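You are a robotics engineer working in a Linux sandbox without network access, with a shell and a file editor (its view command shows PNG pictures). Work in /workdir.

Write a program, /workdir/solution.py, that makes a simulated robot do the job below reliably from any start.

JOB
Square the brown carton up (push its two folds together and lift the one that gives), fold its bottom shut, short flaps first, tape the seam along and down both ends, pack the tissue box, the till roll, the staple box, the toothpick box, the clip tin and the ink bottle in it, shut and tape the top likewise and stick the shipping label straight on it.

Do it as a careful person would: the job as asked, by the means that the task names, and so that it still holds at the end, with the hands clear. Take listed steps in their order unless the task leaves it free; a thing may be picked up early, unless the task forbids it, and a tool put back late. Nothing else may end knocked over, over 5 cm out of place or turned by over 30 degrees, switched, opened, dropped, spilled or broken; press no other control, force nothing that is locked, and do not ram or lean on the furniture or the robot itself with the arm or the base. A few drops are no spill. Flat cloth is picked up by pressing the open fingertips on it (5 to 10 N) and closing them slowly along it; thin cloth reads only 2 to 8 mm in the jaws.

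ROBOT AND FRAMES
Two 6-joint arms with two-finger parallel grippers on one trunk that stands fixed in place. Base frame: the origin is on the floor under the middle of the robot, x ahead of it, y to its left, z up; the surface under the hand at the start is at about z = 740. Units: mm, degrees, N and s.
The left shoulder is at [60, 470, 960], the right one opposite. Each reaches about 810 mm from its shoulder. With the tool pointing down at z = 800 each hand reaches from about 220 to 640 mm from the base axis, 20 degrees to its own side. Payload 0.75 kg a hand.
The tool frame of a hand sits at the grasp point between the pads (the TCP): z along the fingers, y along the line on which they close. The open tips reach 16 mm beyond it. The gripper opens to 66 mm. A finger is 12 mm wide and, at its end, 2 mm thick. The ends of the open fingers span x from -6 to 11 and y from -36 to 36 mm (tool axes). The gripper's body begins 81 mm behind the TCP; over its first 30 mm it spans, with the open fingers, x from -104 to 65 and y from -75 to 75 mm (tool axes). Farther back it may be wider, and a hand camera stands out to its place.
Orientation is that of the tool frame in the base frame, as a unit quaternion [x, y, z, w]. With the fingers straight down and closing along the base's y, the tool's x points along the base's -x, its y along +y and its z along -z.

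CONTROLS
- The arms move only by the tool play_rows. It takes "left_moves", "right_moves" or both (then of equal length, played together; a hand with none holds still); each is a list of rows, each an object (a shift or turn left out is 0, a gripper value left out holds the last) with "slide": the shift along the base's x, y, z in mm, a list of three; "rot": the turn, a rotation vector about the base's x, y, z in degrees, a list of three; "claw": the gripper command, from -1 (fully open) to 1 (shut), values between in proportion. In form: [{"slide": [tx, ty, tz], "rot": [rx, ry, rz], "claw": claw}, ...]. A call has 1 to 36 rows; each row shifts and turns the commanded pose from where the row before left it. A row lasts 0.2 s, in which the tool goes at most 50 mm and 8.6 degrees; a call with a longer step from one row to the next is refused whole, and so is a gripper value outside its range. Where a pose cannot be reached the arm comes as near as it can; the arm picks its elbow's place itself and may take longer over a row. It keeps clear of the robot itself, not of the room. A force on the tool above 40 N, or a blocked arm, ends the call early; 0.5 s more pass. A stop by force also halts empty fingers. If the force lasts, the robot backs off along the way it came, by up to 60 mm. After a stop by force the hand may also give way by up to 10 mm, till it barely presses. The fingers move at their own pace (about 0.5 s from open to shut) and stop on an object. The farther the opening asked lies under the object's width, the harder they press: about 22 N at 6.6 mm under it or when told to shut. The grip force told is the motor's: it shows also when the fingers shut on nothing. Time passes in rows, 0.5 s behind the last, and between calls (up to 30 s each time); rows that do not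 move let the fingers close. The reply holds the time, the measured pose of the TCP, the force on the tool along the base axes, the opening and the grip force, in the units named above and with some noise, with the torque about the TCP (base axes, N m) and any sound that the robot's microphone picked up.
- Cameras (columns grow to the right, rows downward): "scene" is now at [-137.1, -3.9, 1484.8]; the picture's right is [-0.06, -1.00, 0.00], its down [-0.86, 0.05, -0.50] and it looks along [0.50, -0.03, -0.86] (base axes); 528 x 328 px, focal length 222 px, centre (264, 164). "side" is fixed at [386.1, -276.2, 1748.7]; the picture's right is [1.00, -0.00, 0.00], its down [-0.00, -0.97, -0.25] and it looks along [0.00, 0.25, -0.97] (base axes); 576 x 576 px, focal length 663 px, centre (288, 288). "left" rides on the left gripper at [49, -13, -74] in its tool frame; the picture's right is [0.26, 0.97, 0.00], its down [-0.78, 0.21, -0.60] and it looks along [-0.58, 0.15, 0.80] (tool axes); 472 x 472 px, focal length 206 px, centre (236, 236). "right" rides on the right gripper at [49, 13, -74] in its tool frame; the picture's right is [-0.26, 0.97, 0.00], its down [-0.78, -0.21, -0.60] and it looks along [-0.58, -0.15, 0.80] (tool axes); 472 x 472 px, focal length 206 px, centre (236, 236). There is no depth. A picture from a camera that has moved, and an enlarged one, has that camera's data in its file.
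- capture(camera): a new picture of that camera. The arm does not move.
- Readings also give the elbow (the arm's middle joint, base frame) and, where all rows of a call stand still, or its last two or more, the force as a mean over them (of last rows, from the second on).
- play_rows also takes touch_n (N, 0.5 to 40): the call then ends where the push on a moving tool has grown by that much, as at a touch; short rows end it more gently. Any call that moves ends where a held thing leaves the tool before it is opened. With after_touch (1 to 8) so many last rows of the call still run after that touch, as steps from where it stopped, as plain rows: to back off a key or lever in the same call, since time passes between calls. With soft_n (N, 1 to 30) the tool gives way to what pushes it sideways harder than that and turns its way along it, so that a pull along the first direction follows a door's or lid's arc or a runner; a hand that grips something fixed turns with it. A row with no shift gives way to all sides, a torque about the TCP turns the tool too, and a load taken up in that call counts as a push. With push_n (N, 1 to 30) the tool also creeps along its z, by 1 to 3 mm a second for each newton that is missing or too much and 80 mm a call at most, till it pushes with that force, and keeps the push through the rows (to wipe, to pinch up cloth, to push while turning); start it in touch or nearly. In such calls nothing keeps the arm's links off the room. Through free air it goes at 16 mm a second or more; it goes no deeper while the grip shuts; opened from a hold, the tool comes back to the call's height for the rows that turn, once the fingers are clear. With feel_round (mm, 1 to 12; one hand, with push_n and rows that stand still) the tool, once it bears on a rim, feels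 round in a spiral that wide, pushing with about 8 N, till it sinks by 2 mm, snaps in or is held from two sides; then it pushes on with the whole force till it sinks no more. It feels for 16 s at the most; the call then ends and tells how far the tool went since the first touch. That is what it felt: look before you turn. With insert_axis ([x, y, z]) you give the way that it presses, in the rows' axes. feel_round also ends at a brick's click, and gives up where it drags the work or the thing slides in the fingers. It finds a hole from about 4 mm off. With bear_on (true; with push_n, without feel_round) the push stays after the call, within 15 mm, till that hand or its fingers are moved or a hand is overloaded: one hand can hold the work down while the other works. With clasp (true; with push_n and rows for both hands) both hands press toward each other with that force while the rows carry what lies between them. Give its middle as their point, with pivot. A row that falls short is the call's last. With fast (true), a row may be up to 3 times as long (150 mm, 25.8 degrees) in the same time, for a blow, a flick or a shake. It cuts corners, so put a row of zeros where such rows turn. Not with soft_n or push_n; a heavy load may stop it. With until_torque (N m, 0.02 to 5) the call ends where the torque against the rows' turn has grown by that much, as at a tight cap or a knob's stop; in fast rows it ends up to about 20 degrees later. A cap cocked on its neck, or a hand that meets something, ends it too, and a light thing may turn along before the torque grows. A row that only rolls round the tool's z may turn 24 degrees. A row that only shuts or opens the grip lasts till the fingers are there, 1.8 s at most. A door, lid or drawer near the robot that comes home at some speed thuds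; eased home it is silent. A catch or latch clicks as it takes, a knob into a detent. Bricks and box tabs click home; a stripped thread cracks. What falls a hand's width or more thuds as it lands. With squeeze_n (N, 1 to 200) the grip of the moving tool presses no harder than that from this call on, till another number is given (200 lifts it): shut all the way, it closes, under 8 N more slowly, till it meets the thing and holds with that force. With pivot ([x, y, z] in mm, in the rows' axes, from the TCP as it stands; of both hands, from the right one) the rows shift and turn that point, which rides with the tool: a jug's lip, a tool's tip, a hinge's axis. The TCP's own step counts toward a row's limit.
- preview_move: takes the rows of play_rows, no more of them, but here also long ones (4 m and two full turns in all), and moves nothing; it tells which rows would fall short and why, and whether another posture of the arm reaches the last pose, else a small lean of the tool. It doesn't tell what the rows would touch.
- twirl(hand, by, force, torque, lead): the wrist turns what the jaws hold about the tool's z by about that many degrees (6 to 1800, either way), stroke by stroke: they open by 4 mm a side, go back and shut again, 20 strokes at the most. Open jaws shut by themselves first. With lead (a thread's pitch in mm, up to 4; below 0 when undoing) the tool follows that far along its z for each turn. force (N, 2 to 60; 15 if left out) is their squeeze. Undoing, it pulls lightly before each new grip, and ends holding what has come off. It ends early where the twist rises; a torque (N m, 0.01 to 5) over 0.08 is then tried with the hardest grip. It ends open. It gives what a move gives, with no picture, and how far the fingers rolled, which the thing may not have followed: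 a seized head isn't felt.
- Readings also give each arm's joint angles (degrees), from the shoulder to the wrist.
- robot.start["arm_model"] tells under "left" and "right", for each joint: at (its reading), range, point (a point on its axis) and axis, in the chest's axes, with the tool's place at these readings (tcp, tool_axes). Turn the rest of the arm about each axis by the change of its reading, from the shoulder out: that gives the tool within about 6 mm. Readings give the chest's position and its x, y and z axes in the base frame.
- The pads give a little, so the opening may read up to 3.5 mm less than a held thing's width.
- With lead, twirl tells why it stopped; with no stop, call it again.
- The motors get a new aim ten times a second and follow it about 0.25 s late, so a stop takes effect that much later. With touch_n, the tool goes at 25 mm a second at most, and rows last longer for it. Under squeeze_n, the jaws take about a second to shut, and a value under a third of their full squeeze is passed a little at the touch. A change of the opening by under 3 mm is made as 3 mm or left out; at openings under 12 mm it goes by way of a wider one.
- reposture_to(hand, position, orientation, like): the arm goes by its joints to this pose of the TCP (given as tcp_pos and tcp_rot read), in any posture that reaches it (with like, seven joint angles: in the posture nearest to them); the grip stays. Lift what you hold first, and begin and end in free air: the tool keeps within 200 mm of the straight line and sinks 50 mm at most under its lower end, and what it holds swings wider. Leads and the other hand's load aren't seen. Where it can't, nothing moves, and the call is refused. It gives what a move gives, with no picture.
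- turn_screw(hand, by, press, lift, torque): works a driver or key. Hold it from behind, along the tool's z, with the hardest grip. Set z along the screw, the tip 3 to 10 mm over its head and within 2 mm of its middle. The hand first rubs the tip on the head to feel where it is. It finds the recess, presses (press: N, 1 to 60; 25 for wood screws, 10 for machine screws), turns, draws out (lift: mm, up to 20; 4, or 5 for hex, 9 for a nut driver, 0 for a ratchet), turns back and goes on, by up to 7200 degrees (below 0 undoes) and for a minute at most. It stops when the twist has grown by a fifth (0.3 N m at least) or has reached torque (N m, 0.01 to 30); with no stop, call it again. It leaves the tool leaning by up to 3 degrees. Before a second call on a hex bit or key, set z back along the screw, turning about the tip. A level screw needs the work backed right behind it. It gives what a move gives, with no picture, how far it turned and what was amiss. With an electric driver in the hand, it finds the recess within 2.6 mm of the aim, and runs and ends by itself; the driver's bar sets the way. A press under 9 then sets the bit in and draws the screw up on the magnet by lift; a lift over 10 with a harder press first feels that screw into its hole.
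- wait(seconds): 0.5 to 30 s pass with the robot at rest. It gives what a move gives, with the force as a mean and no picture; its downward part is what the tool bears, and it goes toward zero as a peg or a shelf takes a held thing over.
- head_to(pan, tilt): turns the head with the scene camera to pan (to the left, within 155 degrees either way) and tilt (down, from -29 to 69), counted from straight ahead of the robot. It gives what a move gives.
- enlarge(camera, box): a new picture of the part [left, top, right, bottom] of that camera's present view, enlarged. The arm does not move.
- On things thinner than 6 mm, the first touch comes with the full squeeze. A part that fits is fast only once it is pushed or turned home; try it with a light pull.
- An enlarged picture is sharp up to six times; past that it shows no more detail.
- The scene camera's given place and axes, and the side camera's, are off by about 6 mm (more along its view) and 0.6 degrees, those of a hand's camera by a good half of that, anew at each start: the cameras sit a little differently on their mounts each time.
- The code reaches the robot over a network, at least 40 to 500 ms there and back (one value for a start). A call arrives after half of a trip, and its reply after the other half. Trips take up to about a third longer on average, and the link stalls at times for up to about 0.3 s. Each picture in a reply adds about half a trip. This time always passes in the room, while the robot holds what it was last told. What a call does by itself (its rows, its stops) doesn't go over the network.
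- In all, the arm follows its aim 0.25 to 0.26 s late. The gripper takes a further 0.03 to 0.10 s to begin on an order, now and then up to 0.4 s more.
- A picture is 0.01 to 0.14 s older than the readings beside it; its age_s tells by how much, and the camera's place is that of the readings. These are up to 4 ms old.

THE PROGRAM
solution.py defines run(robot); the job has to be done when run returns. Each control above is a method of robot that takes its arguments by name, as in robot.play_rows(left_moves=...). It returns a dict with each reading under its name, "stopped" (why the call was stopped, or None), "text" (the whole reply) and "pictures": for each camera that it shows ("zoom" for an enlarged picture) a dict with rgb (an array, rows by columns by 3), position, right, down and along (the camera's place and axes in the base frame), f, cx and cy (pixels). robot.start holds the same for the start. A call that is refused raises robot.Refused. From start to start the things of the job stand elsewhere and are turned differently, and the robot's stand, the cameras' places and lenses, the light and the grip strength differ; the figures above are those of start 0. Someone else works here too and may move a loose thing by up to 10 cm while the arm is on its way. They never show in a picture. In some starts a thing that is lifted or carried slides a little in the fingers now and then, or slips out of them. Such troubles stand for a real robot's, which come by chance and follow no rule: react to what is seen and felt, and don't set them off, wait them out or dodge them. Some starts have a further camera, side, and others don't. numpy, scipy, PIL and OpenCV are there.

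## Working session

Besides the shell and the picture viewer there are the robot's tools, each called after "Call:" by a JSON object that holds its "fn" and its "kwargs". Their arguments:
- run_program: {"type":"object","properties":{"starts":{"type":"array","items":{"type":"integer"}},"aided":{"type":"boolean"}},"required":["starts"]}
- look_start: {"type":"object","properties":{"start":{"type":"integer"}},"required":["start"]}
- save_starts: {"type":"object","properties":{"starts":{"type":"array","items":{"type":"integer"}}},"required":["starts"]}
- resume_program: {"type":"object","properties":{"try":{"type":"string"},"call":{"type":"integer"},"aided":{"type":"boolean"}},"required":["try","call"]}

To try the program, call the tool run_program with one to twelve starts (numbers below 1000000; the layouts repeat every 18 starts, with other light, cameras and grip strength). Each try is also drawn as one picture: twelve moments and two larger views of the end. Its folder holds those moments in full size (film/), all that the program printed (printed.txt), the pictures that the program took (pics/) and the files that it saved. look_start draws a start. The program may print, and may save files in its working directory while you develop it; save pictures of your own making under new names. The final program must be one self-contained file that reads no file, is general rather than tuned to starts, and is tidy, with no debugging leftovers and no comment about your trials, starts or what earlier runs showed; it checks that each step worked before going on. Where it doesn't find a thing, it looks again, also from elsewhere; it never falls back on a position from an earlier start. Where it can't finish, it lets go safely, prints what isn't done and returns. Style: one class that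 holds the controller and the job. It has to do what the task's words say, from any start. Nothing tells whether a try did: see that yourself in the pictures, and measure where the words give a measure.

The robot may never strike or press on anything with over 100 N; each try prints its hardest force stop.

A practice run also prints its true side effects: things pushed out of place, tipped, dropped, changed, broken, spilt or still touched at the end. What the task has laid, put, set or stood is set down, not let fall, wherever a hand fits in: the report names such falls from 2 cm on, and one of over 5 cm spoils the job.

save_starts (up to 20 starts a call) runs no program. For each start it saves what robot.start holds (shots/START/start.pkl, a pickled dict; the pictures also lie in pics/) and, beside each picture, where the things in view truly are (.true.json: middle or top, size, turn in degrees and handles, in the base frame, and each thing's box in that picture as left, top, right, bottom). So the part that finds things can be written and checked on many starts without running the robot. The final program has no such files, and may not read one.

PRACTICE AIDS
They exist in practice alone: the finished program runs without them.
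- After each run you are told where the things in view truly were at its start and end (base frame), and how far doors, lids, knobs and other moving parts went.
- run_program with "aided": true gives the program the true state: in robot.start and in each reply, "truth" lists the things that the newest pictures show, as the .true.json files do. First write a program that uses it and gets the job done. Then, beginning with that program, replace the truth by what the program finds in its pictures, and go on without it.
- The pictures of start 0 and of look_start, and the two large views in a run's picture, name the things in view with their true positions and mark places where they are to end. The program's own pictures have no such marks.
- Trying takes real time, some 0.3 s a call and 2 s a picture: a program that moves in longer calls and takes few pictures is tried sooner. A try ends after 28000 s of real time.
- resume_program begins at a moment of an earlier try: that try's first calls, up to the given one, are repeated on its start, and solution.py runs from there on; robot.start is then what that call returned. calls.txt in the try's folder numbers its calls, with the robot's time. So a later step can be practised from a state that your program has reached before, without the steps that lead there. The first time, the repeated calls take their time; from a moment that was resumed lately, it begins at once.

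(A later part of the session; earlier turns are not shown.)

View /workdir/out/m.png

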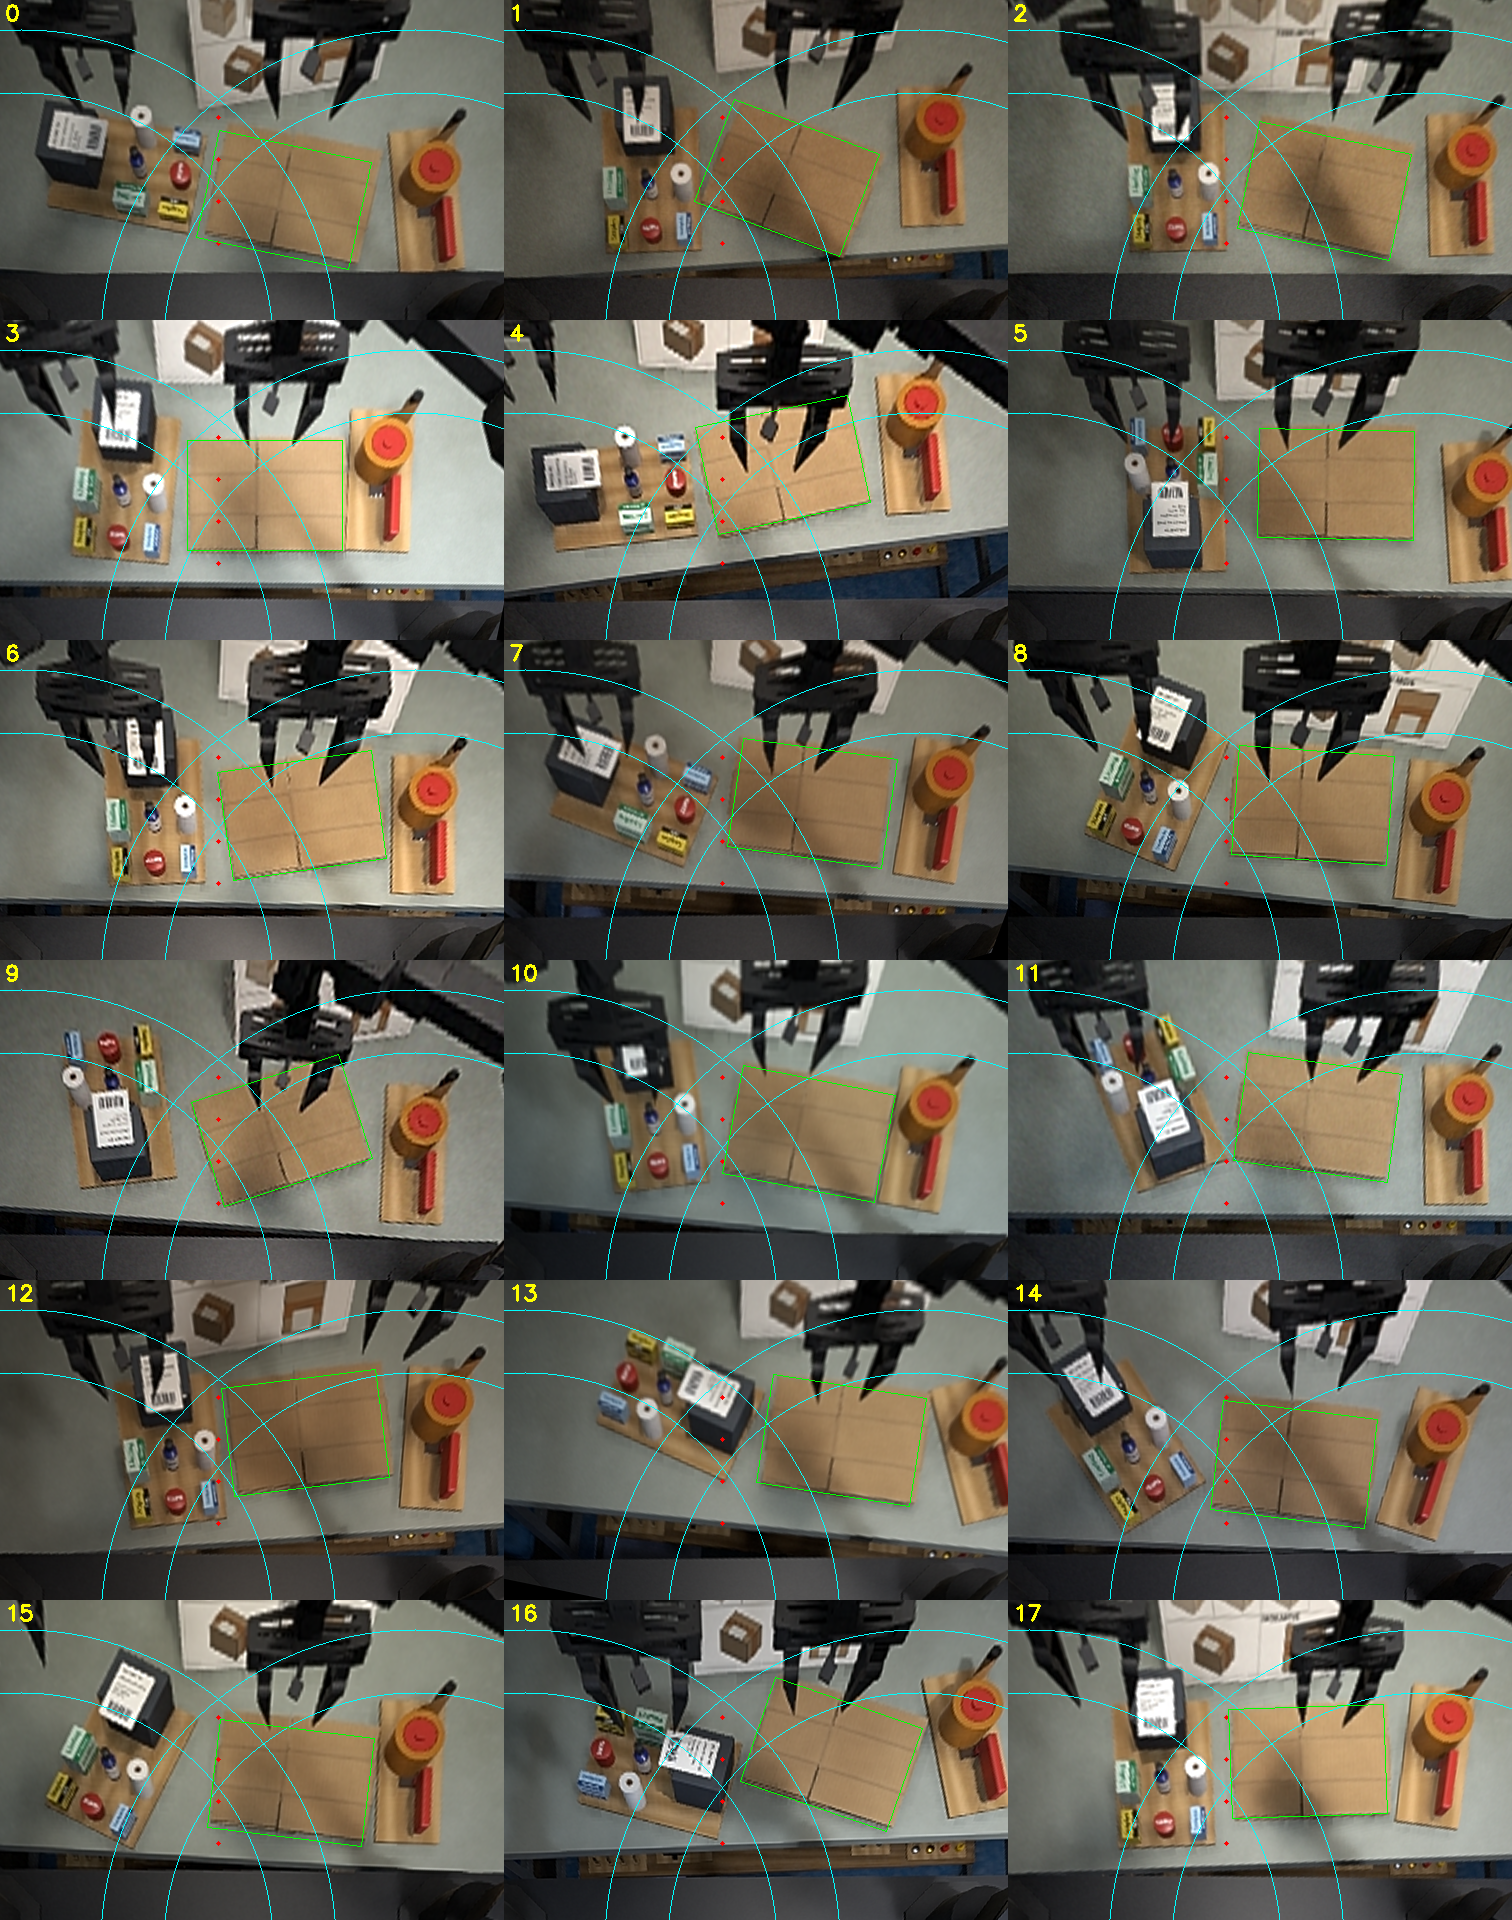

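```bash
cd /workdir && ls && cat src/a_math.py && cat src/b_core.py
```

```text
__pycache__
b.sh
e.py
kin.py
lib0.py
out
pics
runs
shots
solution.py
src
start0
tools
v.sh
import math

import cv2
import numpy as np
from scipy.ndimage import gaussian_filter1d, map_coordinates
from scipy.optimize import least_squares
from scipy.spatial.transform import Rotation

HANDS = ("left", "right")
TABLE = 740.0
TIP = 16.0


def vec(*v):
    return np.array(v, float)


X, Y, Z = np.eye(3)
DOWN = np.diag([-1.0, 1.0, -1.0])


def norm(v):
    return float(np.linalg.norm(v))


def unit(v):
    return np.asarray(v, float) / np.linalg.norm(v)


def cos(a):
    return math.cos(math.radians(a))


def sin(a):
    return math.sin(math.radians(a))


def heading(v):
    return math.degrees(math.atan2(v[1], v[0]))


def wrap(a, period=360.0):
    return (a + period / 2) % period - period / 2


def turn(v):
    """Rotation matrix of a rotation vector in degrees."""
    return cv2.Rodrigues(np.radians(np.asarray(v, float)))[0]


def turn_of(R):
    return np.degrees(Rotation.from_matrix(R).as_rotvec())


def Rx(a):
    c, s = cos(a), sin(a)
    return np.array([[1, 0, 0], [0, c, -s], [0, s, c]])


def Ry(a):
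    c, s = cos(a), sin(a)
    return np.array([[c, 0, s], [0, 1, 0], [-s, 0, c]])


def Rz(a):
    c, s = cos(a), sin(a)
    return np.array([[c, -s, 0], [s, c, 0], [0, 0, 1]])


def axes(z, y):
    """The frame with this z axis whose y axis is nearest to y."""
    z = unit(z)
    y = unit(y - z * (y @ z))
    return np.column_stack([np.cross(y, z), y, z])


# Arm kinematics. A posture is the six moving joints in degrees.

UPPER = math.hypot(60, 300)
UPPER_BEND = math.degrees(math.atan2(60, 300))
FORE = 300.0
PALM = 199.7
JOINT_RANGE = np.array([[-175, 175], [-104, 70], [2, 178], [-175, 175], [-105, 126], [-175, 175]], float)
JOINT_FRICTION = vec(0.22, 0.55, 0.42, 0.3, 0.14, 0.28)
JOINT_STIFFNESS = vec(70, 215, 190, 25, 70, 10) * 1000 * math.pi / 180


def side(hand):
    return 1 if hand == "right" else -1


def shoulder(hand):
    return vec(60, -470 * side(hand), 960)


def chain(hand, q):
    """Elbow, wrist, TCP and tool axes of a posture."""
    g = side(hand)
    waist = Rz(g * q[0])
    elbow = shoulder(hand) + waist @ Ry(q[1]) @ vec(60, 0, 300)
    fore = waist @ Ry(q[1] + q[2] - 90)
    wrist = elbow + fore[:, 0] * FORE
    R = fore @ Rx(g * q[3]) @ Ry(q[4]) @ Rx(g * q[5]) @ Ry(90)
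    return elbow, wrist, wrist + R[:, 2] * PALM, R


def forward(hand, q):
    return chain(hand, q)[2:]


def inverse(hand, p, R, near=None):
    """The posture for a tool pose (the one nearest to near), or None out of reach."""
    g = side(hand)
    d = p - R[:, 2] * PALM - shoulder(hand)
    span = norm(d)
    if not 20 < span < UPPER + FORE - 0.5:
        return None
    lift = math.degrees(math.acos((UPPER ** 2 + span ** 2 - FORE ** 2) / (2 * UPPER * span)))
    bend = 180 - math.degrees(math.acos((UPPER ** 2 + FORE ** 2 - span ** 2) / (2 * UPPER * FORE)))
    q1 = math.degrees(math.atan2(math.hypot(d[0], d[1]), d[2])) - lift - UPPER_BEND
    q2 = bend + UPPER_BEND
    M = (Rz(heading(d)) @ Ry(q1 + q2 - 90)).T @ R @ Ry(-90)
    q = vec(g * heading(d), q1, q2, g * heading((-M[2, 0], M[1, 0])),
            math.degrees(math.acos(max(-1, min(1, M[0, 0])))), g * heading((M[0, 2], M[0, 1])))
    if near is None:
        return q
    both = [q, q * (1, 1, 1, 1, -1, 1) + (0, 0, 0, 180, 0, 180)]
    return min((near + wrap(c - near) for c in both), key=lambda c: np.abs(c - near).sum())


def margin(q):
    """Degrees that are left to the nearest joint limit."""
    return -99.0 if q is None else float(min((q - JOINT_RANGE[:, 0]).min(), (JOINT_RANGE[:, 1] - q).min()))


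def sag(hand, q):
    """How far the soft joints give under the arm's own weight."""
    elbow, wrist, tcp, _ = chain(hand, q)
    out = Rz(side(hand) * q[0])[:, 0]
    e, w, t = ((p - shoulder(hand)) @ out for p in (elbow, wrist, tcp))
    return vec(0, (e + 1.2 * w + 0.8 * t) * 0.95e-3, (1.2 * (w - e) + 0.8 * (t - e)) * 0.92e-3, 0, 0, 0)


def wind_up(hand, q, force, point):
    """How far the joints' commands must lead for a point of the tool to exert a force."""
    g = side(hand)
    elbow, wrist, tcp, R = chain(hand, q)
    across = Rz(g * q[0])[:, 1]
    fore = unit(wrist - elbow)
    pivots = np.array([shoulder(hand), shoulder(hand), elbow, wrist, wrist, wrist])
    spins = np.array([g * Z, across, across, g * fore, turn(g * q[3] * fore) @ across, g * R[:, 2]])
    return np.cross(spins, tcp + R @ point - pivots) @ force / JOINT_STIFFNESS


class Trouble(Exception):
    """A step of the job cannot be done."""
class Core:
    def __init__(self, robot):
        self.robot = robot
        self.last = robot.start
        self.zero = {h: np.zeros(6) for h in HANDS}
        self.mount = {h: np.zeros(6) for h in HANDS}
        self.point = {h: vec(0, 0, TIP) for h in HANDS}
        self.load = {h: (np.zeros(3), np.zeros(3)) for h in HANDS}
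        self.aim, self.goal, self.posture, self.lag, self.trim, self.push = {}, {}, {}, {}, {}, {}
        for h in HANDS:
            self.resync(h)

    # ---- motion ----

    def call(self, name, **args):
        reply = getattr(self.robot, name)(**args)
        if "left_tcp_pos" in reply:
            self.last = reply
        return reply

    def joints(self, h):
        """The true posture: the readings put right by the calibration."""
        return np.delete(np.array(self.last[h + "_joint angles"], float), 2) + self.zero[h]

    def pose(self, h):
        return forward(h, self.joints(h))

    def force(self, h):
        return np.array(self.last[h + "_wrist_force"], float)

    def opening(self, h):
        return float(self.last[h + "_opening"])

    def resync(self, h):
        """Take the arm's command to be where it stands."""
        q = self.joints(h)
        self.posture[h], self.goal[h] = q, forward(h, q)
        self.lag[h], self.trim[h], self.push[h] = np.zeros(6), np.zeros(6), np.zeros(3)
        self.aim[h] = forward(h, q - self.zero[h] - sag(h, q))

    def row_to(self, h, q):
        """The step of the command that brings the arm to a true posture."""
        self.lag[h] = np.clip(self.lag[h] + 1.5 * (q - self.posture[h]), -JOINT_FRICTION, JOINT_FRICTION)
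        self.posture[h] = q
        lead = self.lag[h] + self.trim[h] + wind_up(h, q, self.push[h], self.point[h]) + wind_up(h, q, *self.load[h])
        p, R = forward(h, q - self.zero[h] - sag(h, q) + lead)
        slide, rot = p - self.aim[h][0], turn_of(R @ self.aim[h][1].T)
        k = min(1.0, 49.5 / max(norm(slide), 1e-9), 8.5 / max(norm(rot), 1e-9))
        self.aim[h] = (self.aim[h][0] + k * slide, turn(k * rot) @ self.aim[h][1])
        return {"slide": (k * slide).tolist(), "rot": (k * rot).tolist()}

    def play(self, postures, claw=None, hold=0, **options):
        """Runs through lists of postures, one a row; tells why it was stopped, if it was."""
        count = len(next(iter(postures.values())))
        postures = {h: list(qs) + [qs[-1]] * hold for h, qs in postures.items()}
        for first in range(0, count + hold, 36):
            rows = {h: [self.row_to(h, q) for q in qs[first:first + 36]] for h, qs in postures.items()}
            for h, value in (claw or {}).items():
                rows[h][0]["claw"] = value
            reply = self.call("play_rows", **{h + "_moves": r for h, r in rows.items()}, **options)
            if reply["stopped"]:
                for h in postures:
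                    self.resync(h)
                return reply["stopped"]
        for h in postures:
            self.goal[h] = forward(h, self.posture[h])
        return None

    def trace(self, paths, step=25.0, swing=6.0):
        """Postures along straight lines through lists of tool poses."""
        at = {h: self.goal[h] for h in paths}
        out = {h: [self.posture[h]] for h in paths}
        for poses in zip(*paths.values()):
            legs = {h: (p - at[h][0], turn_of(R @ at[h][1].T)) for h, (p, R) in zip(paths, poses)}
            n = math.ceil(max(1e-3, *(max(norm(d) / step, norm(r) / swing) for d, r in legs.values())))
            for h, (d, r) in legs.items():
                for k in range(1, n + 1):
                    q = inverse(h, at[h][0] + d * k / n, turn(r * k / n) @ at[h][1], out[h][-1])
                    if margin(q) < -1:
                        raise Trouble(f"the {h} arm does not reach {np.round(at[h][0] + d * k / n)} {q}")
                    out[h].append(q)
            at = dict(zip(paths, poses))
        return {h: qs[1:] for h, qs in out.items()}

    def follow(self, paths, step=25.0, swing=6.0, **options):
        return self.play(self.trace(paths, step, swing), **options)

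    def move(self, h, p=None, R=None, claw=None, **options):
        pose = (self.goal[h][0] if p is None else p, self.goal[h][1] if R is None else R)
        return self.follow({h: [pose]}, claw=None if claw is None else {h: claw}, **options)

    def shift(self, h, d, **options):
        return self.move(h, self.goal[h][0] + d, **options)

    def grip(self, h, opening, **options):
        """Sets the jaws to an opening in mm."""
        self.play({h: [self.posture[h]]}, claw={h: 1 - 2 * min(opening, 66) / 66}, hold=2, **options)
        return self.opening(h)

    def settle(self, *hands, within=1.5, tries=3):
        """In free air, corrects the command till the tool stands at its goal."""
        for _ in range(tries):
            off = [h for h in hands if norm(self.pose(h)[0] - self.goal[h][0]) > within]
            if not off:
                break
            for h in off:
                miss = self.posture[h] - self.joints(h)
                lag = np.where(np.abs(miss) > 0.12, 0.8 * np.sign(miss) * JOINT_FRICTION, self.lag[h])
                self.trim[h] = np.clip(self.trim[h] + 0.8 * miss, -6, 6)
                self.lag[h] = lag
            self.play({h: [self.posture[h]] for h in off})

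    def swing_to(self, targets, **options):
        """Takes arms through free air to postures, by their joints."""
        n = 1
        for h, q in targets.items():
            way = [forward(h, self.posture[h] + (q - self.posture[h]) * k / 8) for k in range(9)]
            for (p0, R0), (p1, R1) in zip(way, way[1:]):
                n = max(n, math.ceil(8 * max(norm(p1 - p0) / 40, norm(turn_of(R1 @ R0.T)) / 7.5)))
        return self.play({h: [self.posture[h] + (q - self.posture[h]) * k / n for k in range(1, n + 1)]
                          for h, q in targets.items()}, **options)
```

```bash
cd /workdir && cat src/dev.py b.sh v.sh && ls runs | tail -5 && ls *.py exp* 2>/dev/null; ls tools; cat tools/u.py
```

```text
import builtins, pickle, base64, json
np.set_printoptions(precision=1,suppress=True,linewidth=200)
_log=open('log.txt','w')
def print(*a,**k): builtins.print(*a,file=_log,flush=True,**k)
A=vec
def proj(c,P):
    d=np.asarray(P,float)-c['position']; z=d@np.asarray(c['along'])
    return np.stack([c['cx']+c['f']*(d@np.asarray(c['right']))/z,c['cy']+c['f']*(d@np.asarray(c['down']))/z],-1)
class Dev(Core):
    n=0
    def __init__(s,robot,state=None):
        s.reply=robot.start; super().__init__(robot); s.known={}
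        if state: s.__dict__.update(pickle.loads(base64.b64decode(state)))
    def call(s,name,**k):
        r=super().call(name,**k); s.n+=1; s.reply=r
        if r.get('stopped'): print('   STOP',r['stopped'])
        if r.get('heard'): print('   HEARD',r['heard'])
        for t in r.get('truth',[]): s.known[t['name']]=t
        return r
    def save(s,tag=''):
        pickle.dump({k:v for k,v in s.__dict__.items() if k not in('robot','reply')}|{'last':{k:v for k,v in s.last.items() if k!='pictures'}},open(f'ck_{s.n}.pkl','wb')); print('CHECKPOINT',s.n,tag)
    def cal0(s):
        s.zero={'right':A(-.9,.3,-.1,.9,1,2.5),'left':A(-.4,.7,-.9,.2,1.4,-2.9)}
        for h in HANDS: s.resync(h)
    def show(s,tag='',hs=HANDS):
        o=f'[{s.n}] {tag}'
        for h in hs:
            p,R=s.pose(h); gp,gR=s.goal[h]
            o+=f' | {h[0]} e={p-gp} r={norm(turn_of(R@gR.T)):.1f} F={s.force(h).round().astype(int)} op={s.opening(h):.0f}'
        print(o)
    def thing(s,name):
        for t in s.reply.get('truth',[]):
            if t['name']==name: return t
        return s.known.get(name)
    def cs(s):
        T={t['name']:t for t in s.reply.get('truth',[])}; o=''
        for n in('brown carton',):
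            if n in T: t=T[n]; o+=f"{n[12:15]}{t.get('centre',t.get('top'))} yaw={t['yaw']} tilt={t.get('tilt')} "
        for n,t in sorted(T.items()):
            if 'now' in t: o+=''.join(w[0].upper() if i==0 else w[0] for i,w in enumerate(n.split()[2:4]))+f"={t['now']:.0f} "
        print('      ',o)
    def gs(s):
        t=s.thing('red tape gun'); print('       gun',t and {k:v for k,v in t.items() if k not in('name','box')})
    def cap(s,c): return s.call('capture',camera=c)['pictures'][c]
    def zoom(s,c,box): return s.call('enlarge',camera=c,box=[int(b) for b in box])['pictures']['zoom']
    def camnow(s,h):
        p,R=s.pose(h); g=side(h)
        return dict(position=p+R@A(49,13*g,-74),right=R@unit([-.26*g,.97,0]),down=R@unit([-.78,-.21*g,-.6]),along=R@unit([-.58,-.15*g,.8]),f=205.5,cx=236,cy=236)
    def zoomat(s,c,P,mm):
        if c in HANDS: cam=s.camnow(c)
        else:
            key=(c,tuple(np.round(np.array(s.last['head pan, tilt'])/2))) if c=='scene' else c
            if key not in s.known: s.known[key]={k:v for k,v in s.cap(c).items() if k!='rgb'}
            cam=s.known[key]
        u,v=proj(cam,P); W,H=2*cam['cx'],2*cam['cy']; half=min(H/2,cam['f']*mm/((P-cam['position'])@cam['along'])); hx=half*W/H
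        u=np.clip(u,hx,W-hx); v=np.clip(v,half,H-half)
        return s.zoom(c,[u-hx,v-half,u+hx,v+half])
    def hinge(s,name):
        t=s.thing('brown carton '+name+' flap'); return A(*t['pivot']),unit(t['axis']),t['now']
    def felt(s,h):
        "force exerted at s.point[h], from joint deflection"
        q=s.joints(h); cmd=inverse(h,*s.aim[h],q-s.zero[h])
        d=cmd+s.zero[h]+sag(h,q)-q-wind_up(h,q,*s.load[h])
        J=np.column_stack([wind_up(h,q,e,s.point[h]) for e in np.eye(3)])
        return np.linalg.lstsq(J/JOINT_FRICTION[:,None],d/JOINT_FRICTION,rcond=None)[0]
    def show(s,tag='',hs=HANDS):
        o=f'[{s.n}] {tag}'
        for h in hs:
            p,R=s.pose(h); gp,gR=s.goal[h]
            try: f=s.felt(h).round().astype(int)
            except Exception: f=None
            o+=f' | {h[0]} e={(p+R@s.point[h]-gp-gR@s.point[h]).round().astype(int)} r={norm(turn_of(R@gR.T)):.1f} f={f} F={s.force(h).round().astype(int)} op={s.opening(h):.0f}'
        print(o)
tip=lambda R,p:(p-R[:,2]*16,R)
up=lambda pose,d:(pose[0]+d,pose[1])
def lean(head,tilt,y):
    return axes(-Z*cos(tilt)+Rz(head)@X*sin(tilt),y)
#!/bin/bash
# b.sh exp.py [checkpoint.pkl]
cd /workdir; cat src/a_math.py src/b_core.py src/dev.py > solution.py
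if [ -n "$2" ]; then echo "STATE='$(base64 -w0 $2)'" >> solution.py; else echo "STATE=None" >> solution.py; fi
cat $1 >> solution.py
cat >> solution.py <<'EOT'
_run=run
def run(robot):
    try: _run(robot)
    except Exception as e:
        import traceback; print('CRASH',repr(e),[(f.name,f.lineno) for f in traceback.extract_tb(e.__traceback__)])
EOT
python3 -m py_compile solution.py
#!/bin/bash
# v.sh n cols scale : log + last n pics of the newest run
cd /workdir; R=$(ls -d runs/* | tail -1); echo $R; cut -c1-190 $R/log.txt | tail -${4:-70}
python3 tools/mont.py ${2:-3} ${3:-1} $(ls $R/pics/*.png | tail -${1:-3})
045_start0
046_start0
047_start0
048_start0
049_start0
e.py
kin.py
lib0.py
solution.py
cal1.py
cal2.py
k.py
kin.py
mont.py
ov.py
top.py
u.py
import numpy as np,cv2,json,glob,sys,pickle,os
np.set_printoptions(precision=1,suppress=True,linewidth=200)
from scipy.spatial.transform import Rotation as Rot
A=lambda *v: np.array(v,float)
def rv(v): return Rot.from_rotvec(np.radians(np.asarray(v,float))).as_matrix()
def Rz(a): return rv([0,0,a])
def Ry(a): return rv([0,a,0])
def Rx(a): return rv([a,0,0])
def load(f):
    f=f.rsplit('.',1)[0] if f.endswith(('.png','.json')) else f
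    c={k:(np.array(v,float) if isinstance(v,list) else v) for k,v in json.load(open(f+'.json')).items()}
    c['rgb']=cv2.imread(f+'.png')[:,:,::-1].copy(); return c
def proj(c,P):
    d=np.asarray(P,float)-c['position']; z=d@np.asarray(c['along'])
    return np.stack([c['cx']+c['f']*(d@np.asarray(c['right']))/z,c['cy']+c['f']*(d@np.asarray(c['down']))/z],-1)
def ray(c,uv):
    uv=np.asarray(uv,float)
    return np.asarray(c['along'])+((uv[...,:1]-c['cx'])*np.asarray(c['right'])+(uv[...,1:]-c['cy'])*np.asarray(c['down']))/c['f']
def onz(c,uv,z):
    d=ray(c,uv); return np.asarray(c['position'])+d*((z-c['position'][2])/d[...,2:])
def rect(c,O,ex,ey,xr,yr,k=3,grid=10):
    xs=np.arange(xr[0],xr[1],1/k); ys=np.arange(yr[1],yr[0],-1/k)
    X,Y=np.meshgrid(xs,ys); P=O+X[...,None]*ex+Y[...,None]*ey
    uv=proj(c,P).astype(np.float32)-0.5
    im=cv2.remap(c['rgb'],uv[...,0],uv[...,1],cv2.INTER_CUBIC)[:,:,::-1].copy()
    if grid:
        for x in range(int(np.ceil(xr[0]/grid))*grid,int(xr[1]),grid):
            for y in range(int(np.ceil(yr[0]/grid))*grid,int(yr[1]),grid):
                cv2.circle(im,(int((x-xr[0])*k),int((yr[1]-y)*k)),1,(255,255,0) if (x%50 or y%50) else (0,0,255),-1)
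            if x%50==0: cv2.putText(im,str(x),(int((x-xr[0])*k)-8,12),0,.4,(0,255,255),1)
        for y in range(int(np.ceil(yr[0]/50))*50,int(yr[1]),50): cv2.putText(im,str(y),(0,int((yr[1]-y)*k)+4),0,.4,(0,255,255),1)
    return im
```

```bash
cd /workdir && cat e.py; ls runs/049_start0 runs/014_start0 runs/025_start0; ls runs
```

```text
def run(robot):
    b=Dev(robot,STATE)
    O=A(401,-136,925); C=Rz(-80); u,v=C[:,0],C[:,1]; W=lambda a,c,z:O+C@A(a,c,z)
    ROL=A(0,-33,241.5); b.point['right']=ROL
    def G(p,lean,r=0):
        R=turn(u*r)@axes(-Z*cos(lean)-u*sin(lean),-u); return p-R@ROL,R
    b.push['right']=-u*3
    for l in range(60,15,-5):
        b.move('right',*G(W(120,0,-50),l),step=10); b.show(l,['right'])
        if b.last.get('heard'): break
    b.zoomat('scene',W(110,0,-20),70); b.gs(); print(b.pose('right'))
    b.push['right']=u*0
    b.follow({'right':[G(W(160,0,-50),l),G(W(215,35,-30),60)]}); b.zoomat('right',W(110,0,-40),70); b.zoomat('scene',W(110,0,-20),120); b.save()
runs/014_start0:
calls.txt
ck_38.pkl
ck_8.pkl
film
film.png
log.txt
pics
printed.txt
solution.py

runs/025_start0:
calls.txt
ck_62.pkl
ck_69.pkl
film
film.png
log.txt
pics
printed.txt
solution.py

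runs/049_start0:
calls.txt
ck_175.pkl
film
film.png
log.txt
pics
printed.txt
solution.py
003_start0
004_start0
005_start0
006_start0
007_start0
008_start0
008_start3
009_start0
010_start0
011_start0
012_start0
013_start0
014_start0
015_start0
016_start0
017_start0
018_start0
019_start0
020_start0
021_start0
022_start0
023_start0
024_start0
025_start0
026_start0
027_start0
028_start0
029_start0
030_start0
031_start0
032_start0
033_start0
034_start0
035_start0
036_start0
037_start0
038_start0
039_start0
040_start0
041_start0
042_start0
043_start0
044_start0
045_start0
046_start0
047_start0
048_start0
049_start0
```

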